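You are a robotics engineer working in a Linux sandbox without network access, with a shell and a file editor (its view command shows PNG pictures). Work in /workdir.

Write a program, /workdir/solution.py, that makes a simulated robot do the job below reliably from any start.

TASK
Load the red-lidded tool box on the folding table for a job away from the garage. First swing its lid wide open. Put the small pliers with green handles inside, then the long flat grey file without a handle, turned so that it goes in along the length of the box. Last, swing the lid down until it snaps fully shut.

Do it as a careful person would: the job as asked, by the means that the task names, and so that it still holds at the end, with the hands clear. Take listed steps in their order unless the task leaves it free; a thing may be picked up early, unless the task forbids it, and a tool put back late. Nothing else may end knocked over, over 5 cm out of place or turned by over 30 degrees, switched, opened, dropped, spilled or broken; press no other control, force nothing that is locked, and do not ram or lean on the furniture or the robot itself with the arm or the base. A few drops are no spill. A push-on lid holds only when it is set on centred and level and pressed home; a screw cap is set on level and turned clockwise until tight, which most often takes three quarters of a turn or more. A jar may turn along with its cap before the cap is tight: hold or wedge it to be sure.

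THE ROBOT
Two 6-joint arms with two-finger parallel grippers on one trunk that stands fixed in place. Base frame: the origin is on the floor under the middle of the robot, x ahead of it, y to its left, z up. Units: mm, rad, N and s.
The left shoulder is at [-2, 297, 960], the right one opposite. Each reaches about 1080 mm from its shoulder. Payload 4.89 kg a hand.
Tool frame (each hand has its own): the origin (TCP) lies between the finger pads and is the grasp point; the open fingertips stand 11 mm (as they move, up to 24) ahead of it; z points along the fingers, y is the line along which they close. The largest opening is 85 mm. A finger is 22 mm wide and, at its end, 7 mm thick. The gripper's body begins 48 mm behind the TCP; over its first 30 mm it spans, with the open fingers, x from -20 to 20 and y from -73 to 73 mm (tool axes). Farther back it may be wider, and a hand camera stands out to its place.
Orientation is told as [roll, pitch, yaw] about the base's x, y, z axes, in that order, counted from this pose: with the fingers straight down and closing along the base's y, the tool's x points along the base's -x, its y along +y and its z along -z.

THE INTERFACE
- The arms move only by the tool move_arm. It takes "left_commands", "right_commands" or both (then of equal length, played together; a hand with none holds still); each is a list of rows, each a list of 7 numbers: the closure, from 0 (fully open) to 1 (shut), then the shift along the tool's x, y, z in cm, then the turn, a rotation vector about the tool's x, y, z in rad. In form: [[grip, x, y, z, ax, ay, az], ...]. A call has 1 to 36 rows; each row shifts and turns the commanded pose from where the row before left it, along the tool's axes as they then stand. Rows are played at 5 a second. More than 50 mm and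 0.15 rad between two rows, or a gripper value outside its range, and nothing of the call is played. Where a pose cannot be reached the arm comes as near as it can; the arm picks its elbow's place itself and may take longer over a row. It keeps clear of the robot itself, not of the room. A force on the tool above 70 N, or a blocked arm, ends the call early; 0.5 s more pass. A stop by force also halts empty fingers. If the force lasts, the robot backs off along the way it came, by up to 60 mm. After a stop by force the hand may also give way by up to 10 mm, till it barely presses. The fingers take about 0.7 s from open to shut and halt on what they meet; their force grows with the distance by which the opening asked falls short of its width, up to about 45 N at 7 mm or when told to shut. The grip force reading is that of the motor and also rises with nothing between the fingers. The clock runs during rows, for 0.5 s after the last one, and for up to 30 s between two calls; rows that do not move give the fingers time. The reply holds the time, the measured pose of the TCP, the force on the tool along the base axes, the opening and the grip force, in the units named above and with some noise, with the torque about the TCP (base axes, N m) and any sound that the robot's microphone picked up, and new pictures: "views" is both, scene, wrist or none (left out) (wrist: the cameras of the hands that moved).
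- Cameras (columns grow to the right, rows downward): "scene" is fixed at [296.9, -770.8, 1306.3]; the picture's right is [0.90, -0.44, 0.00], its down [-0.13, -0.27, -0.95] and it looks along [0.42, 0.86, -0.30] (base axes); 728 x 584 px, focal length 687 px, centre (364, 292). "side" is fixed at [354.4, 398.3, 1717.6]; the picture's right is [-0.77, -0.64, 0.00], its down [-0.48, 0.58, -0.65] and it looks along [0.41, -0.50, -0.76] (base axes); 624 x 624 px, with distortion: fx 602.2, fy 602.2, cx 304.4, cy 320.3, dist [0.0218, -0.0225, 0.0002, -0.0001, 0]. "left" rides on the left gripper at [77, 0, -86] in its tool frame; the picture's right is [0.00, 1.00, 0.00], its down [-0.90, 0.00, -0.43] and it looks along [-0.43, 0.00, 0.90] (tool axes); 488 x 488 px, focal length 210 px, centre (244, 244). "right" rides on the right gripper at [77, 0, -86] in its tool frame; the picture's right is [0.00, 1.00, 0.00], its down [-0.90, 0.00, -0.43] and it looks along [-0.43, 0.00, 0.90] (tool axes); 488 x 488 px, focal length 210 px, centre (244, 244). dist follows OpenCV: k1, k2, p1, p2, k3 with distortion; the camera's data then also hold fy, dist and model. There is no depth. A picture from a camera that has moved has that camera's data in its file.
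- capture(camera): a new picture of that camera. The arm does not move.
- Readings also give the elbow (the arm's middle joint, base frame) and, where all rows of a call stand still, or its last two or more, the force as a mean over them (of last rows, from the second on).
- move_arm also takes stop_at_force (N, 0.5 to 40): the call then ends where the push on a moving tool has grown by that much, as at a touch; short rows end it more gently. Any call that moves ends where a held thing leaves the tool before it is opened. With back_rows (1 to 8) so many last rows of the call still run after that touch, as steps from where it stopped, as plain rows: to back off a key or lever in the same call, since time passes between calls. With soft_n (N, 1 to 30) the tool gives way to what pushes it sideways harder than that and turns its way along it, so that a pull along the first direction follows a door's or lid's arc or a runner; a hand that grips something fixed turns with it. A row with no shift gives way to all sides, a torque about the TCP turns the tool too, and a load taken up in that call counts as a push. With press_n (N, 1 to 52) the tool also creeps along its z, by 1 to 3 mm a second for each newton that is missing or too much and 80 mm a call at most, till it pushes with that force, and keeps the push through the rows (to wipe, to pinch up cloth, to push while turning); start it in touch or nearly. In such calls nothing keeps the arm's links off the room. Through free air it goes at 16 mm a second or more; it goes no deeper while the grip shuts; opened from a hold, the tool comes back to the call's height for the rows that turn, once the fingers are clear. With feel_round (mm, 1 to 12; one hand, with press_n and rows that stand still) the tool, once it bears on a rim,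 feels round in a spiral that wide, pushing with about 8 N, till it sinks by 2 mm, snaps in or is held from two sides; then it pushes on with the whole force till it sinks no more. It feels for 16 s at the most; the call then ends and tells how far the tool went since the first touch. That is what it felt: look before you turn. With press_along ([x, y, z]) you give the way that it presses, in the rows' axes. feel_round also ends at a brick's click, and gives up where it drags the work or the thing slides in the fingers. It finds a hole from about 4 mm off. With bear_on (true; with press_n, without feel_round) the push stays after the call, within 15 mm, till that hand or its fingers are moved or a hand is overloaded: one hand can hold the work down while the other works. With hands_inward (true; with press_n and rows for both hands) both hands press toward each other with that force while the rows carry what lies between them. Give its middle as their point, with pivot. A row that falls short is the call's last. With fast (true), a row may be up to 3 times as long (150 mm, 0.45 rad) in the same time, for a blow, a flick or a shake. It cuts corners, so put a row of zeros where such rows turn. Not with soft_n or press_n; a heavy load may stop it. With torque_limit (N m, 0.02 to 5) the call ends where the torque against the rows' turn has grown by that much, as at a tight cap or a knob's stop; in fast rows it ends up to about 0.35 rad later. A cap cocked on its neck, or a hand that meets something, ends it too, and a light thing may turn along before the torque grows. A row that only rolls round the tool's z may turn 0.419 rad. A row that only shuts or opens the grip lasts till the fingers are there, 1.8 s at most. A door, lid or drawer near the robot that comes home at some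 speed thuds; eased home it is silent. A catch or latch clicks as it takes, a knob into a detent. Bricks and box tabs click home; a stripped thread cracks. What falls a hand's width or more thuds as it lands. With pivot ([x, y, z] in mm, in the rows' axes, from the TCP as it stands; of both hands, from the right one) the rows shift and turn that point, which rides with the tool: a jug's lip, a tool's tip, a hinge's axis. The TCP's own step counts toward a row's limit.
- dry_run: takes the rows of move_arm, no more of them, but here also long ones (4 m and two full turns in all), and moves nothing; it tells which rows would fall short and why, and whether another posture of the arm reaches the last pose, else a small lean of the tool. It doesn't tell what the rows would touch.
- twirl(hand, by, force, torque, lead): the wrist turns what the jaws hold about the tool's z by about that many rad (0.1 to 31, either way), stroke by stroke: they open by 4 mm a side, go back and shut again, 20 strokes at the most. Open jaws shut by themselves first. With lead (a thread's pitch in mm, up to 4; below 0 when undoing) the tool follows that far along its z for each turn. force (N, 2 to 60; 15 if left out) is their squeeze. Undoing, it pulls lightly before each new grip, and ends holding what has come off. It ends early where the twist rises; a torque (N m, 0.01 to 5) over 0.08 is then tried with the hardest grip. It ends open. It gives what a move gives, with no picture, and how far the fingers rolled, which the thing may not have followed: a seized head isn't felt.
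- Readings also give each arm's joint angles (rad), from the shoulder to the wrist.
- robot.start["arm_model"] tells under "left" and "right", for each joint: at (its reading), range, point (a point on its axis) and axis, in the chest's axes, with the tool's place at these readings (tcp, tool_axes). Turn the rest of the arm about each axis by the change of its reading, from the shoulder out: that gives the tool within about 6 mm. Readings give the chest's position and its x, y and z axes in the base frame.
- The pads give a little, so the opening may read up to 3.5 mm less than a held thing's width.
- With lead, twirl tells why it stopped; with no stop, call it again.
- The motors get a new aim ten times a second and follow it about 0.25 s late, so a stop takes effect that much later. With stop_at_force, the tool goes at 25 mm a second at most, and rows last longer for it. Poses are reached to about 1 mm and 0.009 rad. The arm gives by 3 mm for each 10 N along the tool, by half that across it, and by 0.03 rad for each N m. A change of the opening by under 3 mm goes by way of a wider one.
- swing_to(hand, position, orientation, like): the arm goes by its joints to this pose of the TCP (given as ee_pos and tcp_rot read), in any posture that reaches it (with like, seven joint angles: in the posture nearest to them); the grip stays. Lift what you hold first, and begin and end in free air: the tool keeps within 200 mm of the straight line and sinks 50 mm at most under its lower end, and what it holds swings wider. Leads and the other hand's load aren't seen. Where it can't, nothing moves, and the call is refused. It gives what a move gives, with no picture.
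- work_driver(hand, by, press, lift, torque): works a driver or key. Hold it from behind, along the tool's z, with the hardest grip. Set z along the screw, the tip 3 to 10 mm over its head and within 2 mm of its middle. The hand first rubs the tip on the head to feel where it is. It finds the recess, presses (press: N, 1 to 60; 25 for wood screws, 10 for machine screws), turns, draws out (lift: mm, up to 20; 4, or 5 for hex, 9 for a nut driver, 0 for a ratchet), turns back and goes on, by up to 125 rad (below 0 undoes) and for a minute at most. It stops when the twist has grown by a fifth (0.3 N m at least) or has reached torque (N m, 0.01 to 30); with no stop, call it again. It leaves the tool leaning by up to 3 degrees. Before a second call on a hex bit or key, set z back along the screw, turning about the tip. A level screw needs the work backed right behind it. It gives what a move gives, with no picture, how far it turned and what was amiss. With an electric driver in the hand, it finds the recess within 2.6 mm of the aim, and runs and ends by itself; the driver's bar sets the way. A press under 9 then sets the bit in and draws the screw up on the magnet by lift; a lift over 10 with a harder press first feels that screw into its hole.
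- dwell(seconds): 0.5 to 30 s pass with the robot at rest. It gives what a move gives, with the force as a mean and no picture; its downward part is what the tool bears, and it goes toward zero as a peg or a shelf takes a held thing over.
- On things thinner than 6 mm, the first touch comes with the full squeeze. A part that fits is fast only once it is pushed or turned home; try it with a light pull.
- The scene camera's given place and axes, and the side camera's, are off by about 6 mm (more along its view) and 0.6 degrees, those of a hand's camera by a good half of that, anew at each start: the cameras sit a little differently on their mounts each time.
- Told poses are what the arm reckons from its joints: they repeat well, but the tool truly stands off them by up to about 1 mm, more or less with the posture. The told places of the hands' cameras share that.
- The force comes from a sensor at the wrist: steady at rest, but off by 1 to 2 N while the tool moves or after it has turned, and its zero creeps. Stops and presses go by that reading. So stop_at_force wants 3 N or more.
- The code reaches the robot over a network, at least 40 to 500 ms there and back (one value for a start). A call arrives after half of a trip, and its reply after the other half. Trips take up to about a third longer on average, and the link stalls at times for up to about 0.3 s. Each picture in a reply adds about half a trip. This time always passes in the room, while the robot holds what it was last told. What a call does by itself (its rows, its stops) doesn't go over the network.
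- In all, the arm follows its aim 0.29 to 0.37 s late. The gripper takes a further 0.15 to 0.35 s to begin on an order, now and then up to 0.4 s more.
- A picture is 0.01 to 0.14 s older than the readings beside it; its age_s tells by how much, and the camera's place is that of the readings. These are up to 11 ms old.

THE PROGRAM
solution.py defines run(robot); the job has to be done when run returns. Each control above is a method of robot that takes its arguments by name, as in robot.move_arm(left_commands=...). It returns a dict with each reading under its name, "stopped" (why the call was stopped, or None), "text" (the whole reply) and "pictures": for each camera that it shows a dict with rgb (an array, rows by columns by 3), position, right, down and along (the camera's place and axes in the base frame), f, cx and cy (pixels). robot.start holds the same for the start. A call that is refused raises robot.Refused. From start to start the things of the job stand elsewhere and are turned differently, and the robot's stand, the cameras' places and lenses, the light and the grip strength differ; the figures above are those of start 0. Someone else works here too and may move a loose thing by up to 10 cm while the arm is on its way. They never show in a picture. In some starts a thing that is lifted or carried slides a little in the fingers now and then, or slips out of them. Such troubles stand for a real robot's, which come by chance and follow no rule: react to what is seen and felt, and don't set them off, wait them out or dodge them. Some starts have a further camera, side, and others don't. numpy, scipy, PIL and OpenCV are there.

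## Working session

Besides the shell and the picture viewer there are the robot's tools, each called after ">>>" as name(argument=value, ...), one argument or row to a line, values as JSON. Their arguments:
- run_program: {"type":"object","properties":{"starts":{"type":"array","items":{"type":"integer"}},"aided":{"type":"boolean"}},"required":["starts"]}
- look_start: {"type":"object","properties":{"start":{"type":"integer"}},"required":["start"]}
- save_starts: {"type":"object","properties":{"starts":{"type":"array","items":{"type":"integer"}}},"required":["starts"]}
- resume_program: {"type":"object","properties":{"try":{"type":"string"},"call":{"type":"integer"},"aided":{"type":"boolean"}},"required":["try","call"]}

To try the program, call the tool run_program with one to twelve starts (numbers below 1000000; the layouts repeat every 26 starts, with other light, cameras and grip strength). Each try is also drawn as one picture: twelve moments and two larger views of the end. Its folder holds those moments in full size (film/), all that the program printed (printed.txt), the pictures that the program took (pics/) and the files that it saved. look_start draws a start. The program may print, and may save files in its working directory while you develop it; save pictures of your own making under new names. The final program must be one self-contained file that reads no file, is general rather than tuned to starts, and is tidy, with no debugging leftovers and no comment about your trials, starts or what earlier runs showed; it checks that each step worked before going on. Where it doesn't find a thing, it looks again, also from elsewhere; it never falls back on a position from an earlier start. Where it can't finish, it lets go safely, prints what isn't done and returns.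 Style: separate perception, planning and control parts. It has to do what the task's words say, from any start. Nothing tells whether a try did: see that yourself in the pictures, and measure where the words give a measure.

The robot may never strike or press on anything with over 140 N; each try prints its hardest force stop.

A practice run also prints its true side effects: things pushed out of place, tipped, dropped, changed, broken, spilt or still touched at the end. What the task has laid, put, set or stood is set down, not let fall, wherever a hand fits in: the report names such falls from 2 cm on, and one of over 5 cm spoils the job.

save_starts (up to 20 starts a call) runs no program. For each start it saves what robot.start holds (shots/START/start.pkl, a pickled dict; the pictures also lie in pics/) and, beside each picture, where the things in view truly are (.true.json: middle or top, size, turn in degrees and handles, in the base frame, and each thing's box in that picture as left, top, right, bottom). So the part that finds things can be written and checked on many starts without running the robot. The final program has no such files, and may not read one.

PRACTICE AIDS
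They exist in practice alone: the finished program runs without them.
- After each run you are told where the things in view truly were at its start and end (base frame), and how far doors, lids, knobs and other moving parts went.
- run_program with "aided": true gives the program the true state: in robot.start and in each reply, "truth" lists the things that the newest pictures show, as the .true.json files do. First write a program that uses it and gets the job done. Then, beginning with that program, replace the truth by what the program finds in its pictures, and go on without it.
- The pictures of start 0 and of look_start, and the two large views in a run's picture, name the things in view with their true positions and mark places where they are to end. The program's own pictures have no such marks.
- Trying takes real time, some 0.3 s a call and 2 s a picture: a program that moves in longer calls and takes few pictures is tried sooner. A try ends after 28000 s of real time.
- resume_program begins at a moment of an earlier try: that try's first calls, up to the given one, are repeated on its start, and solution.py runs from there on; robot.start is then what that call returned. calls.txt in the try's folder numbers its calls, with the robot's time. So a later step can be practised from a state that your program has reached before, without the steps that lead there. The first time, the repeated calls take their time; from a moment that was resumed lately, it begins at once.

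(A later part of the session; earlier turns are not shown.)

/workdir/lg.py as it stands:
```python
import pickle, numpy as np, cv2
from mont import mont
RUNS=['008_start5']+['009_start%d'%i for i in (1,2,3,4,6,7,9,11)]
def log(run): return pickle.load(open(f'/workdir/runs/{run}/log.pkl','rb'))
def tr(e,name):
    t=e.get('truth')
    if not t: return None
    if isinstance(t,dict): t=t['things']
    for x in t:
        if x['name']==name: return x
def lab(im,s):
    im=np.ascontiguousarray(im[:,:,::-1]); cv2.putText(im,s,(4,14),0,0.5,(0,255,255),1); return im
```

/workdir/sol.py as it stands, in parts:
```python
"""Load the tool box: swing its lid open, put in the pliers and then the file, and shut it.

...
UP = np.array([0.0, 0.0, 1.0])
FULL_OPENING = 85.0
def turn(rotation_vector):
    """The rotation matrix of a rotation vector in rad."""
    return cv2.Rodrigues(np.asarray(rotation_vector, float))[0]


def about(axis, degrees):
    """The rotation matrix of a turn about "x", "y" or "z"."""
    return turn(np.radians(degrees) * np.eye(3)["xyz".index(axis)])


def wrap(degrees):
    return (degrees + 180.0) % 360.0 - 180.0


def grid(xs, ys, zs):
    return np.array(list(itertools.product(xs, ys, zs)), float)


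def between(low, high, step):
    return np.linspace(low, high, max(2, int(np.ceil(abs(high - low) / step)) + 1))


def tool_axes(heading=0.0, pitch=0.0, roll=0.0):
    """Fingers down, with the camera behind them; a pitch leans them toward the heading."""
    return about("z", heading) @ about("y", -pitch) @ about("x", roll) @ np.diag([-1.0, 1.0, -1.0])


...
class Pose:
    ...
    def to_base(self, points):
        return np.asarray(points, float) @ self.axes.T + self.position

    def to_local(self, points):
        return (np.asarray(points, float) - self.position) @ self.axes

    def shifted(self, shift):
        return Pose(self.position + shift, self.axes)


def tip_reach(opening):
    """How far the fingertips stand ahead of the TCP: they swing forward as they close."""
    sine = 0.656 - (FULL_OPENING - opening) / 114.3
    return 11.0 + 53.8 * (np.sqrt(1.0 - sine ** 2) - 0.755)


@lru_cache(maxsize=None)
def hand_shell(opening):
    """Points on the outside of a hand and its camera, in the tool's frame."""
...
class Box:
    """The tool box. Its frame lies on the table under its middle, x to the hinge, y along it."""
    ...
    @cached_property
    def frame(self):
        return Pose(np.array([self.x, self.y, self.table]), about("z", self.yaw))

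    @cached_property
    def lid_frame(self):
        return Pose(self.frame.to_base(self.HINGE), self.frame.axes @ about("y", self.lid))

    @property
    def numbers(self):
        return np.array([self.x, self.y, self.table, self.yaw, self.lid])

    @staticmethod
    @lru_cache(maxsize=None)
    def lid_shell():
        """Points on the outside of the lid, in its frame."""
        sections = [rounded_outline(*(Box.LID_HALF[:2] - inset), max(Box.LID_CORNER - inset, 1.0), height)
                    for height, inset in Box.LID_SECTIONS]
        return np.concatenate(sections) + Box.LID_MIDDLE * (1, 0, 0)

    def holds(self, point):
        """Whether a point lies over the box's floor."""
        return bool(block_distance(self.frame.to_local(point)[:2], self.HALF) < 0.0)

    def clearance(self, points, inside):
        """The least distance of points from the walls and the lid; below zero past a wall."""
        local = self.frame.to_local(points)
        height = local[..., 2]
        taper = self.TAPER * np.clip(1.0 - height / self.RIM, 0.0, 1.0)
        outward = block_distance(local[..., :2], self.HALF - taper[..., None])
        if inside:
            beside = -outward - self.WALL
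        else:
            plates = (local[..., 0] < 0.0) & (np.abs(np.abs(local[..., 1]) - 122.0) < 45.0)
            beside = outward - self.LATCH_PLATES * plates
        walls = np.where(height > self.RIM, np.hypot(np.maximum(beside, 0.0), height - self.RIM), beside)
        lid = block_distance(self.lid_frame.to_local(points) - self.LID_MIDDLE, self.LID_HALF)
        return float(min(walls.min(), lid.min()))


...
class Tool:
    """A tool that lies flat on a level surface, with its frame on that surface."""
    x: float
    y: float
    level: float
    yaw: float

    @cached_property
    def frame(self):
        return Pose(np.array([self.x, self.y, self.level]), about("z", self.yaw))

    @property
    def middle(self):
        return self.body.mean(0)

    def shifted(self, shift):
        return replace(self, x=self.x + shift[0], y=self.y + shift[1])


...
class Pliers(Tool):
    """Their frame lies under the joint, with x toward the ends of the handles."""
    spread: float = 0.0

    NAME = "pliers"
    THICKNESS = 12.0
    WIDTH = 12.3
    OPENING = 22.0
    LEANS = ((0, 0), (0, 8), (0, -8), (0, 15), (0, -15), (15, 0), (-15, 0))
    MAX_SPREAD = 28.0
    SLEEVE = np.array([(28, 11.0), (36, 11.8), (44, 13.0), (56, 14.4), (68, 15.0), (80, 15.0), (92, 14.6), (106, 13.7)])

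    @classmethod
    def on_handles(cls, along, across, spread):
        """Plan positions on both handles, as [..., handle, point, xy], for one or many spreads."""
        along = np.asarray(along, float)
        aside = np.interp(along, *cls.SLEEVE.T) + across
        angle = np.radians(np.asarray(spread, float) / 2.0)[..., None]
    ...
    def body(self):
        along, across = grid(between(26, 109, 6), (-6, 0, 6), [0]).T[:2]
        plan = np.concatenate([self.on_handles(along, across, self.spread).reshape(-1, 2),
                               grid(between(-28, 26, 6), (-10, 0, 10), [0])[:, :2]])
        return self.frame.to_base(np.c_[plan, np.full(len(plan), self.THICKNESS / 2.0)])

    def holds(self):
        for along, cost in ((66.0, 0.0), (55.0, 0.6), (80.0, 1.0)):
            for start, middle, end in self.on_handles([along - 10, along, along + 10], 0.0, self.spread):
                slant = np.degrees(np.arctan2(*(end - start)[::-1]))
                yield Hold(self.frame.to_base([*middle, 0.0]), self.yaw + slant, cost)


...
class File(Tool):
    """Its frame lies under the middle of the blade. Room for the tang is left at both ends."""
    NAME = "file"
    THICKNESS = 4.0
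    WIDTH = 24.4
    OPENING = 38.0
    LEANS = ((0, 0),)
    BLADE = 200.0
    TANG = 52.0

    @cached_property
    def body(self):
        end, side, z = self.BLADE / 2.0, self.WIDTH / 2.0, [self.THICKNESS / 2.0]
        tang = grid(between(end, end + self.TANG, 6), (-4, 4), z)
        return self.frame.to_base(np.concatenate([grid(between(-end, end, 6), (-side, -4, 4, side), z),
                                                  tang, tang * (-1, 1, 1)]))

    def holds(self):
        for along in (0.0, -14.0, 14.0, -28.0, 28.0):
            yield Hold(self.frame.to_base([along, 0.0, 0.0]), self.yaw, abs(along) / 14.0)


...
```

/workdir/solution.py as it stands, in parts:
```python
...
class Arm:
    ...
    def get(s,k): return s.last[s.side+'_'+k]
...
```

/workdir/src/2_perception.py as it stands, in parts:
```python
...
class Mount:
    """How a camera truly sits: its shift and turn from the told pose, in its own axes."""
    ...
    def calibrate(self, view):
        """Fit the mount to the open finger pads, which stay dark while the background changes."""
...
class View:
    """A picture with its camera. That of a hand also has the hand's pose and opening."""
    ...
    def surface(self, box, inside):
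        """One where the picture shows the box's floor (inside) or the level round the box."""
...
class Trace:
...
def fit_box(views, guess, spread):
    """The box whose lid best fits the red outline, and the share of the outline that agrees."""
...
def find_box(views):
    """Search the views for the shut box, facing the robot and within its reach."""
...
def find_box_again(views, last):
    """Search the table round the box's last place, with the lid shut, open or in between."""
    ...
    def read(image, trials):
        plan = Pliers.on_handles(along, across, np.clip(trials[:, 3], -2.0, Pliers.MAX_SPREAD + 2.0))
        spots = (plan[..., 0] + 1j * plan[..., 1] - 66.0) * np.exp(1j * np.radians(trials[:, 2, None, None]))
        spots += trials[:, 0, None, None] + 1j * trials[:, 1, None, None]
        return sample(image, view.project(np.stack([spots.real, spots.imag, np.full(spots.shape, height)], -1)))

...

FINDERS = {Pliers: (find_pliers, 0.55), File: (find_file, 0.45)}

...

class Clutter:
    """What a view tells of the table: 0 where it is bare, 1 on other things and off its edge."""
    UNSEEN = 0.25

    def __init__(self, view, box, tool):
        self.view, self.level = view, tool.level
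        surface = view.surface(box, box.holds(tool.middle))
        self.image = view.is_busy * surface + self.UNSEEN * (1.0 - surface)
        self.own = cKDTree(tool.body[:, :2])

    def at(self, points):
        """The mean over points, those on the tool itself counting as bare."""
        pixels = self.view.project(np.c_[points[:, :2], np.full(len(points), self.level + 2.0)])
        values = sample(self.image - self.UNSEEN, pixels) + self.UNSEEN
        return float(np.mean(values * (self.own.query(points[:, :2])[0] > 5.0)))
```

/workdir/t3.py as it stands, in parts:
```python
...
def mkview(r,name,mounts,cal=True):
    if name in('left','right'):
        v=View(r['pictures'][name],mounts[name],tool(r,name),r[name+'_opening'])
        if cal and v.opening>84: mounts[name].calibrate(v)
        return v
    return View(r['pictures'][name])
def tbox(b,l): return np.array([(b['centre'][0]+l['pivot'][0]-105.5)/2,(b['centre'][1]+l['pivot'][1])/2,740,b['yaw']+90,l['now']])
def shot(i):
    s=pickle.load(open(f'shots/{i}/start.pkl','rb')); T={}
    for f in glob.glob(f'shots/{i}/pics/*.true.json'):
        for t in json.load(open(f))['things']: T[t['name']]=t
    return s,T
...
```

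```bash
cd /workdir && python3 - <<'E'
p='src/2_perception.py'; s=open(p).read()
a=s.index("FINDERS = {"); b=s.index("class Clutter")
s=s[:a]+'''SURE, LIKELY = 0.6, 0.45
FINDERS = {Pliers: find_pliers, File: find_file}


def find_tool(kind, view, box, inside, near, radius, least):
    """The tool of that kind in the box or on the table, if the view shows it surely enough."""
    tool, sureness = FINDERS[kind](view, box, inside, near, radius)
    return tool if sureness > least else None


'''+s[b:]
open(p,'w').write(s)
p='src/1_models.py'; s=open(p).read()
s=s.replace('''        return Pose(self.position + shift, self.axes)
''','''        return Pose(self.position + shift, self.axes)

    def backed(self, distance):
        """A hand's pose drawn back along its fingers."""
        return self.shifted(-distance * self.axes[:, 2])

    @property
    def heading(self):
        return float(np.degrees(np.arctan2(-self.axes[0, 1], self.axes[1, 1])))
''')
s=s.replace('''    def clearance(self, points, inside):''','''    def outward(self, point):
        """The level direction that leads straight away from the nearest wall."""
        local = self.frame.to_local(point)[:2]
        excess = np.abs(local) - self.HALF
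        way = np.sign(local) * np.maximum(excess - min(excess.max() - 1.0, 0.0), 0.0)
        return self.frame.axes[:, :2] @ way / np.linalg.norm(way)

    def clearance(self, points, inside):''')
s=s.replace("LEANS = ((0, 0), (0, 8), (0, -8), (0, 15), (0, -15), (15, 0), (-15, 0))","LEANS = ((0, 0), (0, 8), (0, -8), (15, 0), (-15, 0), (28, 0))")
s=s.replace('''    OPENING = 22.0
''','''    OPENING = 22.0
    STRADDLE = 30.0
''').replace('''    OPENING = 38.0
''','''    OPENING = 38.0
    STRADDLE = 50.0
''')
s=s.replace('''    """A tool that lies flat on a level surface, with its frame on that surface."""
''','''    """A tool that lies flat on a level surface, with its frame on that surface.

    Each kind has a WIDTH where it is held, the OPENING of the fingers that come down round it,
    that of fingers that STRADDLE its top to drag it, and the hand's LEANS as pitch and roll.
    """
''')
s=s.replace('''    def shifted(self, shift):
        return replace(self, x=''','''    @property
    def half_length(self):
        return np.ptp(self.frame.to_local(self.body)[:, 0]) / 2.0

    def shifted(self, shift):
        return replace(self, x=''')
open(p,'w').write(s)
E
cat > src/3_planning.py <<'E'


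# ======================================================================================
# Planning
# ======================================================================================

CARRY_HEIGHT = Box.RIM + 36.0
LEAST_CLEARANCE = 4.0
GOOD_CLEARANCE = 12.0
MOST_HEADING = 135.0
SEARCH_SPOTS = ((-140.0, 220.0), (-180.0, 0.0), (-140.0, -220.0), (-60.0, 380.0), (0.0, 0.0))


def rotation_vector(matrix):
    return Rotation.from_matrix(matrix).as_rotvec()


def path(start, poses, step, turn_step):
    """Poses in small steps along straight lines. The heading never swings through the back."""
    steps = [start]
    for goal in poses:
        last = steps[-1]
        lean = about("z", -last.heading) @ last.axes
        tilt = rotation_vector(lean.T @ about("z", -goal.heading) @ goal.axes)
        shift, swing = goal.position - last.position, goal.heading - last.heading
        count = max(np.linalg.norm(shift) / step, (np.linalg.norm(tilt) + abs(np.radians(swing))) / turn_step, 1.0)
        steps += [Pose(last.position + share * shift, about("z", last.heading + share * swing) @ lean @ turn(share * tilt))
                  for share in np.linspace(0.0, 1.0, int(np.ceil(count)) + 1)[1:]]
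    return steps


def viewpoint(box, spot, pitch=0.0):
    """A pose to look from, at a spot in the box's frame."""
    return Pose(box.frame.to_base(spot), tool_axes(box.yaw, pitch))


def viewpoint_over(box, point):
    """A pose that looks down on a point from in front of the open lid."""
    x, y, _ = box.frame.to_local(point)
    return viewpoint(box, (min(x - 20.0, -60.0), y, 265.0))


def tab_grip(box, angle):
    """The pose that pinches the lid's tab by its ends: level at first, then tipping with the lid."""
    axes = tool_axes(box.yaw, 90.0 - max(angle - 60.0, 0.0))
    tab = replace(box, lid=angle).lid_frame.to_base(Box.TAB)
    return Pose(tab - axes @ (7.8, 0.0, tip_reach(Box.TAB_WIDTH) - 2.8), axes)


def lid_angles(start, goal):
    """The angles through which the lid is swung, in finer steps near its catch."""
    angles = np.r_[0.0, 0.5, 1.0, 2.0, 4.0, np.arange(6.0, Box.LID_STOP, 4.0)]
    passed = angles[(angles - start) * (angles - goal) < 0.0]
    return [*(passed if goal > start else passed[::-1]), goal]


def standing_pose(point, opening, heading, pitch=0.0, roll=0.0):
    """The pose of a hand that stands on its fingertips, to either side of a point."""
    axes = tool_axes(heading, pitch, roll)
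    rise = (opening / 2.0 + 7.0) * abs(np.sin(np.radians(roll)))
    return Pose(point + rise * UP - axes @ (11.0 * np.sign(pitch), 0.0, tip_reach(opening)), axes)


def hover_over(pose):
    """A standing pose drawn back till the fingertips are above the box's rim."""
    return pose.backed(CARRY_HEIGHT / -pose.axes[2, 2])


def approach_clearance(box, pose, opening):
    """How near the hand comes to the box on its way down to a standing pose outside it."""
    return box.clearance(np.concatenate([pose.backed(back).to_base(hand_shell(opening))
                                         for back in (0.0, 25.0, 50.0, 80.0, 110.0, 140.0)]), False)


def footprints(pose, tool):
    """Points that the fingertips sweep as they come down round a tool and close."""
    aside = between(tool.WIDTH / 2.0 + 3.0, tool.OPENING / 2.0 + 8.0, 2.0)
    return pose.to_base(grid(between(-12.0, 12.0, 3.0), np.r_[-aside, aside], [tip_reach(tool.OPENING)]))


def crowding(clearance):
    return max(GOOD_CLEARANCE - clearance, 0.0) / 4.0


@dataclass(frozen=True)
class Grasp:
    hold: Hold
    pose: Pose
    cost: float

    def is_like(self, other):
        return (np.linalg.norm(self.pose.position - other.pose.position) < 8.0
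                and abs(self.pose.heading - other.pose.heading) < 20.0)

    def offset_to(self, tool):
        """The sideways shift and the turn from this grasp's hold to the nearest hold of a tool."""
        hold = min(tool.holds(), key=lambda other: np.linalg.norm(other.point - self.hold.point))
        across = about("z", hold.direction)[:, 1]
        return across * (across @ (hold.point - self.hold.point)), wrap(2.0 * (hold.direction - self.hold.direction)) / 2.0


def plan_grasps(tool, box, clutter, failed=(), clearance=LEAST_CLEARANCE):
    """The ways to grasp a tool on the table that keep the hand off the box, the best first."""
    grasps = []
    for hold, flip, (pitch, roll) in itertools.product(tool.holds(), (0.0, 180.0), tool.LEANS):
        heading = wrap(hold.direction + flip)
        pose = standing_pose(hold.point, tool.OPENING, heading, pitch, roll)
        room = approach_clearance(box, pose, tool.OPENING) if abs(heading) < MOST_HEADING else -1.0
        if room >= clearance:
            grasp = Grasp(hold, pose, hold.cost + abs(pitch) / 12.0 + abs(roll) / 4.0 + abs(heading) / 300.0
                          + crowding(room) + 8.0 * clutter.at(footprints(pose, tool)))
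            grasps.append(replace(grasp, cost=grasp.cost + 1.5 * sum(map(grasp.is_like, failed))))
    return sorted(grasps, key=lambda grasp: grasp.cost)


def plan_drag(tool, box, clutter):
    """Where to press on a tool that is too near the box, and the shift that frees it; or None."""
    away = box.outward(tool.middle)
    presses = []
    for hold, side, pitch in itertools.product(tool.holds(), (-90.0, 90.0), (20.0, 30.0)):
        pose = standing_pose(hold.point + tool.THICKNESS * UP, tool.STRADDLE, wrap(hold.direction + side), pitch)
        room = approach_clearance(box, pose, tool.STRADDLE)
        if room >= LEAST_CLEARANCE and abs(pose.heading) < MOST_HEADING:
            presses.append((hold.cost + pitch / 20.0 + crowding(room), pose))
    shifts = []
    for slant in (0.0, -40.0, 40.0):
        for distance in np.arange(10.0, 91.0, 5.0):
            moved = tool.shifted(distance * about("z", slant) @ away)
            if plan_grasps(moved, box, clutter, clearance=GOOD_CLEARANCE - 2.0):
                shifts.append((distance / 30.0 + 8.0 * clutter.at(moved.body), moved.middle - tool.middle))
                break
    if not presses or not shifts:
        return None
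    return tuple(min(options, key=lambda option: option[0])[1] for options in (presses, shifts))


@dataclass(frozen=True)
class Placement:
    """A tool laid in the box, and the pose of the hand that holds it there."""
    tool: Tool
    pose: Pose
    cost: float


def plan_placements(tool, grasp, box, contents):
    """The ways to lay a grasped tool along the box's floor, clear of its contents, the best first."""
    taken = cKDTree(np.concatenate([other.body[:, :2] for other in contents])) if contents else None
    placements = []
    for yaw, y in itertools.product((box.yaw - 90.0, box.yaw + 90.0), np.arange(-120.0, 121.0, 15.0)):
        spin = about("z", yaw - tool.yaw)
        options = []
        for x in np.arange(-36.0, 37.0, 4.0):
            spot = box.frame.to_base([x, y, box.FLOOR])
            pose = Pose(spot + spin @ (grasp.pose.position - grasp.hold.point), spin @ grasp.pose.axes)
            origin = spot + spin @ (tool.frame.position - grasp.hold.point)
            laid = replace(tool, x=origin[0], y=origin[1], level=origin[2], yaw=yaw)
            if abs(pose.heading) > MOST_HEADING or box.clearance(laid.body, True) < GOOD_CLEARANCE:
                continue
            room = box.clearance(pose.to_base(hand_shell(tool.OPENING)), True)
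            if room < LEAST_CLEARANCE:
                continue
            if taken is None:  # The first tool goes to one side and leaves the other free.
                gap = abs(box.frame.to_local(laid.middle)[0]) / 3.0
            else:
                gap = taken.query(np.concatenate([laid.body, footprints(pose, tool)])[:, :2])[0].min()
            travel = np.linalg.norm(spot - grasp.hold.point) / 150.0 + abs(pose.heading - grasp.pose.heading) / 60.0
            options.append(Placement(laid, pose, travel + crowding(room) + crowding(gap)))
        placements += sorted(options, key=lambda option: option.cost)[:1]
    return sorted(placements, key=lambda placement: placement.cost)


def plan_carry(tool, grasp, placement, box):
    """The poses from a grasp up past the box's wall and across to above a placement."""
    top = hover_over(grasp.pose)
    rise = top.position - grasp.pose.position
    room = min(box.clearance(tool.body + share * rise, False) for share in np.linspace(0.3, 0.8, 6))
    top = top.shifted(np.clip(1.5 * (GOOD_CLEARANCE + 3.0 - room), 0.0, 40.0) * box.outward(tool.middle))
    over_box = placement.pose.shifted((CARRY_HEIGHT - box.FLOOR) * UP)
    return [grasp.pose.backed(20.0), top, Pose((top.position + over_box.position) / 2.0, over_box.axes), over_box]
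E
cat > src/4_control.py <<'E'


# ======================================================================================
# Control
# ======================================================================================

class Setback(Exception):
    """A step did not come off."""


class Hand:
    """An arm with its gripper and camera. Both hands share one record of the newest readings."""
    MOST_ROWS = 36
    TURN_STEP = 0.13
    FREE_STEP, LOADED_STEP, TOUCH_STEP = 40.0, 25.0, 3.0
    GUARD_FORCE = 7.0

    def __init__(self, robot, readings, side):
        self.robot, self.readings, self.side = robot, readings, side
        self.mount = Mount()
        self.closure = 0.0
        self.heard_click = False
        self.shoulder = np.array(readings["arm_model"][side]["point"][0][:2])
        self.rest = Pose(np.array([380.0, 380.0 * np.sign(self.shoulder[1]), 1250.0]), tool_axes())

    @property
    def pose(self):
        axes = Rotation.from_euler("xyz", self.readings[f"{self.side}_tcp_rot"]).as_matrix() @ tool_axes()
        return Pose(np.array(self.readings[f"{self.side}_ee_pos"], float), axes)

    @property
    def opening(self):
        return self.readings[f"{self.side}_opening"]

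    def is_at(self, pose, within):
        return (np.linalg.norm(self.pose.position - pose.position) < within
                and np.linalg.norm(rotation_vector(self.pose.axes.T @ pose.axes)) < within / 150.0)

    def grips(self, width):
        return self.closure > 1.0 - width / FULL_OPENING and abs(self.opening - width) < 3.0

    def rows(self, poses, step, turn_step=TURN_STEP):
        steps = path(self.pose, poses, step, turn_step)
        return [[self.closure, *(last.to_local(goal.position) / 10.0).tolist(),
                 *rotation_vector(last.axes.T @ goal.axes).tolist()] for last, goal in zip(steps, steps[1:])]

    def still_rows(self, count):
        return [[self.closure] + [0.0] * 6] * count

    def play(self, rows, **options):
        """Play rows, and tell whether the hand met something on the way."""
        for first in range(0, len(rows), self.MOST_ROWS):
            commands = {f"{self.side}_commands": rows[first:first + self.MOST_ROWS]}
            reply = self.robot.move_arm(**commands, views="none", **options)
            self.readings.update(reply)
            self.heard_click |= "click" in reply["text"]
            if reply["stopped"] and "held thing left" in reply["stopped"]:
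                raise Setback(f"what the {self.side} hand held has left its fingers")
            if reply["stopped"]:
                return True
        return False

    def can_reach(self, *poses):
        reply = self.robot.dry_run(**{f"{self.side}_commands": self.rows(poses, 150.0, 0.8)})
        return "would fall short" not in reply["text"]

    def move(self, *poses, opening=None, step=FREE_STEP, **options):
        """Go through poses where nothing should be in the way."""
        if opening is not None:
            self.closure = 1.0 - opening / FULL_OPENING
        for way in (poses, poses[-1:]):
            if self.play(self.rows(way, step) + self.still_rows(1), **options):
                raise Setback(f"the {self.side} hand met something on its way")
            if self.is_at(poses[-1], 6.0):
                return
        raise Setback(f"the {self.side} hand did not get where it should")

    def creep(self, pose):
        """Go to a pose close by other things, slowly and ready to stop."""
        self.move(pose, step=10.0, stop_at_force=self.GUARD_FORCE)

    def touch(self, pose, force):
        """Go toward a pose, and tell whether the hand met something with that force."""
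        return self.play(self.rows([pose], self.TOUCH_STEP), stop_at_force=force)

    def drag(self, shift, force):
        """Slide by a level shift, pressing down all the way."""
        down = (self.pose.axes.T @ -UP).tolist()
        self.play(self.rows([self.pose.shifted(shift)], 4.0) + self.still_rows(1), press_n=force, press_along=down)

    def set_opening(self, opening):
        self.closure = 1.0 - opening / FULL_OPENING
        self.play(self.still_rows(4))

    def view(self, picture):
        view = View(picture, self.mount, self.pose, self.opening)
        if self.opening > FULL_OPENING - 1.0:
            self.mount.calibrate(view)
        return view

    def look(self):
        return self.view(self.robot.capture(camera=self.side)["pictures"][self.side])

    def look_from(self, pose):
        self.move(pose, opening=FULL_OPENING)
        return self.look()

    def park(self):
        if not self.is_at(self.rest, 20.0):
            self.move(self.rest)
E
cat > src/5_job.py <<'E'


# ======================================================================================
# The job
# ======================================================================================

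class Job:
    """The steps of the job. Each one checks its result, and may be run again after a setback."""
    STAND_OFF = 70.0
    LOOKOUTS = (Pose(np.array([450.0, -150.0, 1280.0]), tool_axes(0.0, 20.0)),
                Pose(np.array([450.0, -350.0, 1280.0]), tool_axes(-35.0, 25.0)),
                Pose(np.array([480.0, 0.0, 1280.0]), tool_axes(35.0, 25.0)))

    def __init__(self, robot):
        readings = dict(robot.start)
        self.hands = {side: Hand(robot, readings, side) for side in ("left", "right")}
        self.lid_hand = self.hands["right"]
        self.first_views = [self.hands[name].view(picture) if name in self.hands else View(picture)
                            for name, picture in robot.start["pictures"].items()]
        self.box = None
        self.last_seen = {}
        self.lifted = set()
        self.contents = {}
        self.failed_grasps = []
        self.falls_short = {}

    def use(self, hand):
        """That hand, with the other one out of its way."""
        for other in self.hands.values():
            if other is not hand:
                other.park()
        return hand

    # ---- the box -----------------------------------------------------------------------

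    def locate_box(self):
        hand, views = self.use(self.lid_hand), list(self.first_views)
        box = find_box(views)
        for lookout in self.LOOKOUTS:
            if box is None:
                views.append(hand.look_from(lookout))
                box = find_box(views)
        if box is not None:
            above = hand.look_from(viewpoint(box, (-170.0, 0.0, 400.0)))
            box = find_box(views + [above])
        if box is not None:
            aslant = hand.look_from(viewpoint(box, (-200.0, 0.0, 250.0), 45.0))
            box, agreement = fit_box([above, aslant], box, (15, 15, 15, 5, 0.01))
        if box is None or agreement < 0.55:
            self.first_views = []
            raise Setback("the box is not to be seen clearly")
        self.box = box
        for kind in FINDERS:
            tool = find_tool(kind, above, box, False, box.frame.position, 450.0, SURE)
            if tool is not None:
                self.last_seen[kind] = tool.middle

    def check_box(self, *views):
        """Look at the box anew and follow it, or its lid, where they have moved."""
        hand = self.use(self.lid_hand)
        views = [*views, hand.look_from(viewpoint(self.box, (-170.0, 0.0, 400.0), 30.0))]
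        seen, agreement = fit_box(views, self.box, (20, 20, 0.01, 5, 10))
        if agreement < 0.6:
            seen, agreement = fit_box(views, find_box_again(views, self.box), (20, 20, 0.01, 5, 10))
        if agreement < 0.5:
            raise Setback("the box is not to be seen clearly")
        for end in (0.0, Box.LID_STOP):
            if abs(seen.lid - end) < 3.0:
                seen, _ = fit_box(views, replace(seen, lid=end), (20, 20, 0.01, 5, 0.001))
                seen = replace(seen, lid=end)
        moved = np.linalg.norm(seen.numbers[:2] - self.box.numbers[:2]) > 5.0 or abs(seen.yaw - self.box.yaw) > 1.5
        self.box = seen if moved else replace(self.box, lid=seen.lid)

    def face_tab(self):
        """Bring the open fingers in front of the lid's tab, and take the box's place from there."""
        hand = self.use(self.lid_hand)
        if self.box.lid < 45.0:
            hand.move(viewpoint(self.box, (-200.0, 0.0, 250.0), 45.0), opening=FULL_OPENING)
        view = hand.look_from(tab_grip(self.box, self.box.lid).backed(self.STAND_OFF))
        if self.box.lid == 0.0:
            seen, agreement = fit_box([view], self.box, (4, 4, 4, 1, 0.001))
            if agreement < 0.7:
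                raise Setback("the box is not where it was")
            self.box = replace(seen, lid=0.0)

    def swing_lid(self, goal):
        """Pinch the lid's tab, swing it to an angle, let go and stand off."""
        hand = self.lid_hand
        try:
            hand.creep(tab_grip(self.box, self.box.lid))
            hand.set_opening(Box.TAB_WIDTH - 15.0)
            for angles in np.array_split(lid_angles(self.box.lid, goal), 3):
                if not hand.grips(Box.TAB_WIDTH):
                    raise Setback("the fingers do not hold the lid's tab")
                if len(angles):
                    hand.move(*(tab_grip(self.box, angle) for angle in angles), step=20.0)
        finally:
            hand.set_opening(FULL_OPENING)
            hand.move(hand.pose.backed(self.STAND_OFF))

    def leave_tab(self):
        if self.lid_hand.pose.position[2] < self.box.table + 230.0:
            self.lid_hand.move(viewpoint(self.box, (-200.0, 0.0, 250.0), 45.0))

    def open_lid(self):
        views = []
        try:
            if self.box.lid < Box.LID_STOP:
                self.face_tab()
                self.swing_lid(Box.LID_STOP - 3.0)
                self.box = replace(self.box, lid=Box.LID_STOP)
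                views.append(self.lid_hand.look())
        finally:
            self.leave_tab()
            self.check_box(*views)
        if self.box.lid < Box.LID_STOP:
            raise Setback(f"the lid stands at {self.box.lid:.0f} degrees")

    def shut_lid(self):
        hand = self.lid_hand
        self.check_box()
        hand.heard_click = False
        try:
            if self.box.lid > 0.0:
                self.face_tab()
                self.swing_lid(-0.5)
                self.box = replace(self.box, lid=0.0)
        finally:
            self.leave_tab()
        if not hand.heard_click:
            self.press_lid()
        view = hand.look_from(tab_grip(self.box, 0.0).backed(self.STAND_OFF))
        seen, agreement = fit_box([view], self.box, (4, 4, 0.01, 1, 3))
        self.leave_tab()
        if agreement < 0.6 or seen.lid > (1.5 if hand.heard_click else 0.6):
            raise Setback("the lid has not snapped shut")

    def press_lid(self):
        """Press on the front of a lid that rests on its catch."""
        hand = self.lid_hand
        top = self.box.lid_frame.to_base(Box.LID_MIDDLE + (-75.0, 0.0, Box.LID_HALF[2]))
        pose = standing_pose(top, 0.0, self.box.yaw)
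        hand.move(pose.backed(60.0), opening=0.0)
        hand.touch(pose.backed(-10.0), 20.0)
        hand.move(pose.backed(60.0))
        hand.move(viewpoint(self.box, (-200.0, 0.0, 250.0), 45.0), opening=FULL_OPENING)

    # ---- the tools ---------------------------------------------------------------------

    def hand_for(self, kind, point):
        """The hand that needs to stretch least to bring a tool from a point into the box."""
        leeway = Box.HALF[1] - 20.0 - kind(0.0, 0.0, 0.0, 0.0).half_length
        goal = self.box.frame.to_base([0.0, np.clip(self.box.frame.to_local(point)[1], -leeway, leeway), 0.0])
        return min(self.hands.values(), key=lambda hand: (
            hand is self.falls_short.get(kind), max(np.linalg.norm(end[:2] - hand.shoulder) for end in (point, goal))))

    def search(self, kind, hand=None):
        """Look down from one place after another till a tool is seen, from above if on the table."""
        spots = [self.box.frame.to_base([*spot, 0.0]) for spot in SEARCH_SPOTS]
        if kind in self.last_seen:
            spots.insert(0, self.last_seen[kind])
        for _ in range(2 * len(SEARCH_SPOTS)):
            if not spots:
                break
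            spot = spots.pop(0)
            hand, pose = self.use(self.hand_for(kind, spot)), viewpoint_over(self.box, spot)
            if not hand.can_reach(pose):
                continue
            view = hand.look_from(pose)
            tool = find_tool(kind, view, self.box, False, spot, 300.0, SURE)
            if tool is None and kind in self.lifted:
                tool = find_tool(kind, view, self.box, True, self.box.frame.position, 180.0, LIKELY)
            if tool is None:
                continue
            self.last_seen[kind] = tool.middle
            if self.box.holds(tool.middle) or np.linalg.norm((tool.middle - spot)[:2]) < 80.0:
                return hand, view, tool
            spots.insert(0, tool.middle)
        raise Setback(f"no {kind.NAME} to be seen")

    def stow(self, kind):
        """Bring a tool into the box, and see that it lies there."""
        if self.box.lid < Box.LID_STOP:
            self.open_lid()
        for _ in range(4):
            hand, view, tool = self.search(kind)
            if self.box.holds(tool.middle):
                self.contents[kind] = tool
                return
            clutter = Clutter(view, self.box, tool)
            grasps = plan_grasps(tool, self.box, clutter, self.failed_grasps)
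            if grasps:
                self.transfer(hand, tool, *self.choose_way(hand, tool, grasps))
            else:
                self.drag_clear(hand, tool, clutter)
        raise Setback(f"still no {kind.NAME} in the box")

    def choose_way(self, hand, tool, grasps):
        """The best grasp and placement that the hand can reach."""
        for grasp in grasps[:6]:
            if hand.can_reach(hover_over(grasp.pose), grasp.pose):
                for placement in plan_placements(tool, grasp, self.box, list(self.contents.values()))[:4]:
                    way = plan_carry(tool, grasp, placement, self.box)
                    if hand.can_reach(hover_over(grasp.pose), grasp.pose, *way, placement.pose):
                        return grasp, placement
        self.falls_short[type(tool)] = hand
        raise Setback(f"the {hand.side} hand cannot bring the {tool.NAME} to the box")

    def come_down(self, hand, tool, pose, opening):
        """Bring the fingers just above a tool, and give the tool as it is seen from there."""
        hand.creep(pose.backed(24.0))
        seen = find_tool(type(tool), hand.look(), self.box, False, tool.middle, 110.0, LIKELY)
        if seen is not None:
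            self.last_seen[type(tool)] = seen.middle
        if seen is None or np.linalg.norm(seen.middle - tool.middle) > 14.0:
            raise Setback(f"no {tool.NAME} under the hand any more")
        return seen

    def drag_clear(self, hand, tool, clutter):
        """Draw a tool away from the box's wall with the fingertips, till the hand fits round it."""
        plan = plan_drag(tool, self.box, clutter)
        if plan is None:
            raise Setback(f"no way to get at the {tool.NAME}")
        press, shift = plan
        hand.move(hover_over(press), opening=tool.STRADDLE)
        try:
            hand.creep(press.backed(15.0))
            if hand.touch(press.backed(-3.0), 5.0) and hand.pose.position[2] > press.position[2] - 3.0:
                hand.drag(shift, 8.0)
                self.last_seen[type(tool)] = tool.middle + shift
        finally:
            hand.move(hover_over(hand.pose), step=hand.LOADED_STEP)

    def transfer(self, hand, tool, grasp, placement):
        """Pick a tool up from the table and lay it down in the box."""
        way = plan_carry(tool, grasp, placement, self.box)
        hand.move(hover_over(grasp.pose), opening=tool.OPENING)
        try:
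            self.take(hand, tool, grasp)
            self.lifted.add(type(tool))
            self.carry(hand, tool, grasp, way, placement)
        finally:
            self.last_seen[type(tool)] = hand.pose.position if hand.closure == 1.0 else self.last_seen[type(tool)]
            hand.set_opening(tool.WIDTH + 9.0)
            hand.move(way[-1] if self.box.holds(hand.pose.position) else hover_over(grasp.pose), step=hand.LOADED_STEP)

    def take(self, hand, tool, grasp):
        """Come down round a tool till the fingertips touch the table, and close on it."""
        self.failed_grasps.append(grasp)
        shift, twist = grasp.offset_to(self.come_down(hand, tool, grasp.pose, tool.OPENING))
        if np.linalg.norm(shift) > 7.0 or abs(twist) > 8.0:
            raise Setback(f"the {tool.NAME} moved")
        pose = grasp.pose.shifted(shift)
        hand.move(pose.backed(16.0))
        if not hand.touch(pose.backed(-6.0), 5.0):
            raise Setback("the fingertips did not meet the table")
        hand.move(hand.pose.shifted(1.5 * UP))
        hand.set_opening(0.0)
        if not hand.grips(tool.WIDTH):
            raise Setback(f"the fingers closed to {hand.opening:.0f} mm, so not on the {tool.NAME}")
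        self.failed_grasps.pop()

    def carry(self, hand, tool, grasp, way, placement):
        """Carry a held tool to its place. Where that fails, and it is still held, put it back."""
        try:
            hand.move(way[0], step=8.0)
            hand.move(*way[1:], step=hand.LOADED_STEP)
            self.set_down(hand, tool, placement.pose)
        except Setback:
            if hand.grips(tool.WIDTH):
                hand.move(*(way[:0:-1] if self.box.holds(hand.pose.position) else way[1:2]), step=hand.LOADED_STEP)
                self.set_down(hand, tool, grasp.pose)
            raise

    def set_down(self, hand, tool, pose):
        """Lower a held tool till it bears. One that hangs askew is pressed flat."""
        if not hand.grips(tool.WIDTH):
            raise Setback(f"the hand no longer holds the {tool.NAME}")
        hand.play(hand.rows([pose.shifted(20.0 * UP)], 10.0), stop_at_force=hand.GUARD_FORCE)
        for force in (4.0, 9.0):
            hand.touch(pose.shifted(-6.0 * UP), force)
            height = hand.pose.position[2] - pose.position[2]
            if height < 4.0:
                return
        if height > 18.0:
            raise Setback(f"something is in the way of the {tool.NAME}")


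def attempt(robot, name, step, tries):
    """Run a step till it comes off, and tell whether it did."""
    for _ in range(tries):
        try:
            step()
            return True
        except (Setback, robot.Refused) as trouble:
            print(f"Trying to {name}: {trouble}.")
    return False


def run(robot):
    job = Job(robot)
    steps = [("find the box", job.locate_box, 3),
             ("open the lid", job.open_lid, 4),
             ("put in the pliers", lambda: job.stow(Pliers), 7),
             ("put in the file", lambda: job.stow(File), 7),
             ("shut the lid", job.shut_lid, 4)]
    left_undone = [name for name, _, _ in itertools.dropwhile(lambda step: attempt(robot, *step), steps)]
    for hand in job.hands.values():
        attempt(robot, f"park the {hand.side} hand", hand.park, 2)
    print("Not done: " + ", ".join(left_undone) + "." if left_undone else "The box is loaded and shut.")
E
cat > spy.py <<'E'


_run = run
def run(robot):
    import pickle, traceback, sys
    calls = []
    out = open('log.txt', 'w')
    class Spy:
        start = robot.start
        Refused = robot.Refused
        def __getattr__(self, name):
            def call(**kw):
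                who = '/'.join(f.name for f in traceback.extract_stack()[:-1] if f.name not in ('run', 'attempt', '<lambda>', '<module>', 'play', 'call'))[-70:]
                try:
                    r = getattr(robot, name)(**kw)
                except robot.Refused as e:
                    calls.append((name, kw, 'REFUSED ' + str(e))); print(len(calls), who, 'REFUSED', e, file=out); raise
                calls.append((name, kw, dict(r)))
                side = next((k[:-9] for k in kw if k.endswith('_commands')), None)
                if name == 'move_arm':
                    print(len(calls), who, f"t={r['clock']} {side[0]} n={len(kw[side+'_commands'])} p={r[side+'_ee_pos']} F={r[side+'_force']} o={r[side+'_opening']}", (r['stopped'] or '')[:90], [l for l in r['text'].split('\n') if 'heard' in l] or '', file=out)
                else:
                    print(len(calls), who, name, r['text'][:200].replace('\n', ' | ') if name == 'dry_run' else '', file=out)
                return r
            return call
    try:
        _run(Spy())
    finally:
        out.close()
        pickle.dump((dict(robot.start), calls), open('calls.pkl', 'wb'))
E
cat > build.sh <<'E'
#!/bin/bash
cd /workdir && cat src/[1-5]_*.py > sol.py && if [ "$1" = final ]; then cp sol.py solution.py; else cat sol.py spy.py > solution.py; fi
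E
./build.sh; cat > t10.py <<'E'
from t3 import *
import sys
np.set_printoptions(suppress=True,linewidth=200,precision=1)
class NoClutter:
    def at(self,p): return 0.0
for i in range(int(sys.argv[1]),int(sys.argv[2])):
    s,T=shot(i); tb=tbox(T['tool box'],T['tool box lid']); box=Box(*tb[:4],105.)
    t=T['small pliers']; c=np.array(t['centre']); j=c+about('z',t['yaw'])@[-40,-4.5,0]
    pl=Pliers(j[0],j[1],740,t['yaw'],0)
    t=T['flat file']; c=np.array(t['centre'])+about('z',t['yaw'])@[-25,0,0]; fl=File(c[0],c[1],740,t['yaw'])
    cont=[]; line=f'{i} box{tb[:2]} '
    for tool_ in (pl,fl):
        t0=time.time(); g=plan_grasps(tool_,box,NoClutter())
        if not g:
            d=plan_drag(tool_,box,NoClutter()); line+=f' DRAG {d and d[1]} {d and round(d[0].heading)}'
            tool_=tool_.shifted(d[1]); g=plan_grasps(tool_,box,NoClutter())
        p=plan_placements(tool_,g[0],box,cont); cont.append(p[0].tool); w=plan_carry(tool_,g[0],p[0],box)
        line+=f" {tool_.NAME} at{box.frame.to_local(g[0].hold.point)[:2]} h{g[0].pose.heading:.0f} c{g[0].cost:.1f} -> {box.frame.to_local(p[0].pose.position)} h{p[0].pose.heading:.0f} c{p[0].cost:.1f} sh{(w[1].position-g[0].pose.position)[:2]} {time.time()-t0:.1f}s|"
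    print(line)
E
(timeout 500 python3 -u t10.py 0 13 > v/o1.txt 2>&1 &  timeout 500 python3 -u t10.py 13 26 > v/o2.txt 2>&1; wait); cat v/o1.txt v/o2.txt
```

```text
0 box[ 825.2 -102. ]  pliers at[-123.   284.9] h-65 c0.2 -> [16.  75.  28.9] h-88 c2.5 sh[ 0.  21.5] 0.7s| file at[-198.1  181.9] h85 c0.3 -> [-20.    0.   27.5] h90 c2.0 sh[0. 0.] 0.4s|
1 box[ 774.8 -102.5]  pliers at[-122.5  285.4] h-65 c0.2 -> [16.  75.  28.9] h-88 c2.5 sh[ 0.  20.8] 0.7s| file at[-178.8  197.5] h-90 c3.6 -> [-20.   15.   27.5] h-90 c2.2 sh[0. 0.] 0.3s|
2 box[ 774.8 -102.5]  pliers at[-122.5  285.4] h-65 c0.2 -> [16.  75.  28.9] h-88 c2.5 sh[ 0.  20.8] 0.7s| file at[-199.9  200.5] h88 c0.3 -> [-20.    0.   27.5] h90 c2.0 sh[0. 0.] 0.4s|
3 box[774.8 -52.5]  pliers at[-122.5  285.4] h-65 c0.2 -> [16.  75.  28.9] h-88 c2.5 sh[ 0.  20.8] 0.8s| file at[-186.7   39.2] h-81 c0.3 -> [-20.    0.   27.5] h-90 c1.5 sh[0. 0.] 0.4s|
4 box[ 824.8 -102.5]  pliers at[-122.5  285.4] h-65 c0.2 -> [16.  75.  28.9] h-88 c2.5 sh[ 0.  20.8] 1.0s| file at[-184.5  207.4] h-86 c0.4 -> [-20.    0.   27.5] h-90 c2.0 sh[0. 0.] 0.6s|
5 box[825.2 -52. ]  pliers at[-123.   284.9] h-65 c0.2 -> [16.  75.  28.9] h-88 c2.5 sh[ 0.  21.5] 1.0s| DRAG [-35.   0.   0.] -6 file at[-185.1   61.9] h84 c1.4 -> [-20.    0.   27.5] h90 c1.5 sh[0. 0.] 1.0s|
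6 box[774.8 -52.5]  pliers at[-122.5  285.4] h-65 c0.2 -> [16.  75.  28.9] h-88 c2.5 sh[ 0.  20.8] 0.8s| DRAG [-35.   0.   0.] -4 file at[-186.    60.4] h86 c0.3 -> [-20.    0.   27.5] h90 c1.5 sh[0. 0.] 1.2s|
7 box[774.8 -52.5]  pliers at[-122.5  285.4] h-65 c0.2 -> [16.  75.  28.9] h-88 c2.5 sh[ 0.  20.8] 0.7s| file at[-173.3  330.5] h89 c0.3 -> [-20.    0.   27.5] h90 c2.7 sh[0. 0.] 0.4s|
8 box[ 774.8 -152.5]  pliers at[-122.5  285.4] h-65 c0.2 -> [16.  75.  28.9] h-88 c2.5 sh[ 0.  20.8] 1.0s| file at[-194.5  238.4] h-86 c0.3 -> [-20.    0.   27.5] h-90 c2.2 sh[0. 0.] 0.3s|
9 box[ 774.8 -102.5]  pliers at[-122.5  285.4] h-65 c0.2 -> [16.  75.  28.9] h-88 c2.5 sh[ 0.  20.8] 0.7s| file at[-186.6  221.5] h-88 c0.3 -> [-20.    0.   27.5] h-90 c2.1 sh[0. 0.] 0.4s|
10 box[ 824.8 -102.5]  pliers at[-122.5  285.4] h-65 c0.2 -> [16.  75.  28.9] h-88 c2.5 sh[ 0.  20.8] 0.7s| DRAG [-10.   0.   0.] -4 file at[-191.   140.4] h86 c0.8 -> [-20.    0.   27.5] h90 c1.8 sh[0. 0.] 0.5s|
11 box[ 774.8 -102.5]  pliers at[-122.5  285.4] h-65 c0.2 -> [16.  75.  28.9] h-88 c2.5 sh[ 0.  20.8] 0.7s| file at[-179.5   55.6] h75 c4.1 -> [-16.  -45.   27.5] h90 c1.5 sh[0. 0.] 0.4s|
12 box[ 774.8 -152.5]  pliers at[-122.5  285.4] h-65 c0.2 -> [16.  75.  28.9] h-88 c2.5 sh[ 0.  20.8] 0.6s| file at[-193.6  224.4] h85 c0.3 -> [-20.    0.   27.5] h90 c2.2 sh[0. 0.] 0.3s|
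13 box[ 774.8 -102.5]  pliers at[-122.5  285.4] h-65 c0.2 -> [16.  75.  28.9] h-88 c2.5 sh[ 0.  20.8] 0.9s| file at[-194.1   74.5] h-87 c0.3 -> [-20.    0.   27.5] h-90 c1.5 sh[0. 0.] 0.3s|
14 box[ 774.8 -152.5]  pliers at[-122.5  285.4] h-65 c0.2 -> [16.  75.  28.9] h-88 c2.5 sh[ 0.  20.8] 0.7s| file at[-189.1  272.6] h-84 c0.3 -> [-20.    0.   27.5] h-90 c2.4 sh[0. 0.] 0.3s|
15 box[ 761.2 -177.5]  pliers at[-92.6 315.6] h-65 c0.2 -> [16.  75.  28.9] h-85 c2.5 sh[0. 0.] 0.7s| DRAG [-10.   11.2   0. ] -1 file at[-126.   257.6] h-91 c2.3 -> [-20.   15.   27.5] h-87 c2.4 sh[-6.   6.7] 0.8s|
16 box[ 824.8 -152.5]  pliers at[-122.5  285.4] h-65 c0.2 -> [16.  75.  28.9] h-88 c2.5 sh[ 0.  20.8] 0.7s| file at[-199.9  102.5] h88 c0.3 -> [-20.    0.   27.5] h90 c1.6 sh[0. 0.] 0.4s|
17 box[ 804.2 -121. ]  pliers at[-96.7 305.6] h-65 c0.2 -> [16.  75.  28.9] h-87 c2.5 sh[0. 0.] 0.7s| DRAG [-6.8  7.3  0. ] -10 file at[-167.7  243.5] h80 c2.5 -> [-20.   15.   27.5] h91 c2.6 sh[0. 0.] 0.7s|
18 box[775.2 -52. ]  pliers at[-123.   284.9] h-65 c0.2 -> [16.  75.  28.9] h-88 c2.5 sh[ 0.  21.5] 0.7s| file at[-174.2  227. ] h-89 c3.2 -> [-20.   15.   27.5] h-90 c2.3 sh[0. 0.] 0.3s|
19 box[ 774.8 -152.5]  pliers at[-122.5  285.4] h-65 c0.2 -> [16.  75.  28.9] h-88 c2.5 sh[ 0.  20.8] 0.7s| file at[-198.3  146.5] h89 c0.3 -> [-20.    0.   27.5] h90 c1.8 sh[0. 0.] 0.3s|
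20 box[ 774.8 -102.5]  pliers at[-122.5  285.4] h-65 c0.2 -> [16.  75.  28.9] h-88 c2.5 sh[ 0.  20.8] 0.9s| file at[-185.9  149.5] h88 c1.8 -> [-20.    0.   27.5] h90 c1.7 sh[0. 0.] 0.4s|
21 box[ 824.8 -102.5]  pliers at[-122.5  285.4] h-65 c0.2 -> [16.  75.  28.9] h-88 c2.5 sh[ 0.  20.8] 0.7s| file at[-178.    43.4] h86 c2.1 -> [-20.    0.   27.5] h90 c1.4 sh[0. 0.] 0.6s|
22 box[ 775.2 -102. ]  pliers at[-123.   284.9] h-65 c0.2 -> [16.  75.  28.9] h-88 c2.5 sh[ 0.  21.5] 0.9s| file at[-188.5  140.5] h79 c1.8 -> [-20.    0.   27.5] h90 c1.9 sh[0. 0.] 0.5s|
23 box[757.2 -80. ]  pliers at[-110.4  311. ] h-65 c0.2 -> [16.  75.  28.9] h-89 c2.6 sh[0. 0.] 0.7s| DRAG [-4.1  9.1  0. ] -1 file at[-133.8  248.8] h-91 c2.6 -> [-20.   15.   27.5] h-91 c2.3 sh[-5.8  4.2] 0.6s|
24 box[ 825.2 -102. ]  pliers at[-123.   284.9] h-65 c0.2 -> [16.  75.  28.9] h-88 c2.5 sh[ 0.  21.5] 0.7s| file at[-201.4  332.1] h85 c0.3 -> [-20.    0.   27.5] h90 c2.8 sh[0. 0.] 0.4s|
25 box[775.2 -52. ]  pliers at[-123.   284.9] h-65 c0.2 -> [16.  75.  28.9] h-88 c2.5 sh[ 0.  21.5] 0.7s| DRAG [-10.   0.   0.] -5 file at[-191.1  144.9] h85 c0.9 -> [-20.    0.   27.5] h90 c1.8 sh[0. 0.] 0.5s|
```

>>> run_program(
  starts=[26,31],
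)

```text
start 26: the program ran to its end; ended at 172 s after 80 calls; force stops 0; side effects: none; picture: runs/010_start26/film.png
truly, at the start (base frame, mm): tool box lid middle [823.0, -102.0, 907.0], turned to -0.0 degrees (shut 0.0, open 105.0); small pliers middle [722.0, 163.0, 746.0], turned 113.0 degrees; tool box middle [825.0, -102.0, 802.0], turned -90.0 degrees; flat file middle [625.0, 55.0, 742.0], turned -95.0 degrees
truly, at the end (base frame, mm): tool box lid middle [830.0, -99.0, 907.0], turned to -0.0 degrees (shut 0.0, open 105.0); small pliers middle [859.0, -49.0, 751.0], turned 89.0 degrees; tool box middle [832.0, -99.0, 802.0], turned -91.0 degrees; flat file middle [812.0, -108.0, 747.0], turned -91.0 degrees
truly, parts that move: tool box lid turns from 0 (shut) to 105 (open) degrees: -0 at the start, -0 to 105 on the way, -0 at the end; small pliers handle turns from 0 (shut) to -28 (open) degrees: 0 at the start, -2.8 to 0 on the way, -2.6 at the end; circlip pliers handle turns from 0 (shut) to -28 (open) degrees: -0 at the start, -0 to -0 on the way, -0 at the end; grinding disc turns from 0 (shut) to 360 (open) degrees: -0 at the start, -0 to -0 on the way, -0 at the end; locking pliers lever turns from 0 (shut) to -25 (open) degrees: -0 at the start, -0 to -0 on the way, -0 at the end
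The box is loaded and shut.

start 31: the program ran to its end; ended at 222 s after 103 calls; force stops 0; side effects: none; picture: runs/010_start31/film.png
truly, at the start (base frame, mm): tool box lid middle [823.0, -53.0, 907.0], turned to -0.0 degrees (shut 0.0, open 105.0); small pliers middle [722.0, 213.0, 746.0], turned 113.0 degrees; tool box middle [825.0, -53.0, 802.0], turned -90.0 degrees; flat file middle [674.0, -1.0, 742.0], turned -97.0 degrees
truly, at the end (base frame, mm): tool box lid middle [1001.0, -51.0, 958.0], turned to 105.0 degrees (shut 0.0, open 105.0); small pliers middle [854.0, -2.0, 751.0], turned 91.0 degrees; tool box middle [827.0, -50.0, 802.0], turned -90.0 degrees; flat file middle [811.0, -65.0, 747.0], turned -90.0 degrees
truly, parts that move: tool box lid turns from 0 (shut) to 105 (open) degrees: -0 at the start, -0 to 105 on the way, 105 at the end; small pliers handle turns from 0 (shut) to -28 (open) degrees: 0 at the start, -1 to 0 on the way, -0.9 at the end; circlip pliers handle turns from 0 (shut) to -28 (open) degrees: -0 at the start, -0 to -0 on the way, -0 at the end; grinding disc turns from 0 (shut) to 360 (open) degrees: -0 at the start, -0 to -0 on the way, -0 at the end; locking pliers lever turns from 0 (shut) to -25 (open) degrees: -0 at the start, -0 to -0 on the way, -0 at the end
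Trying to shut the lid: the fingers do not hold the lid's tab.
Trying to shut the lid: the fingers do not hold the lid's tab.
Trying to shut the lid: the fingers do not hold the lid's tab.
Trying to shut the lid: the fingers do not hold the lid's tab.
Not done: shut the lid.
```

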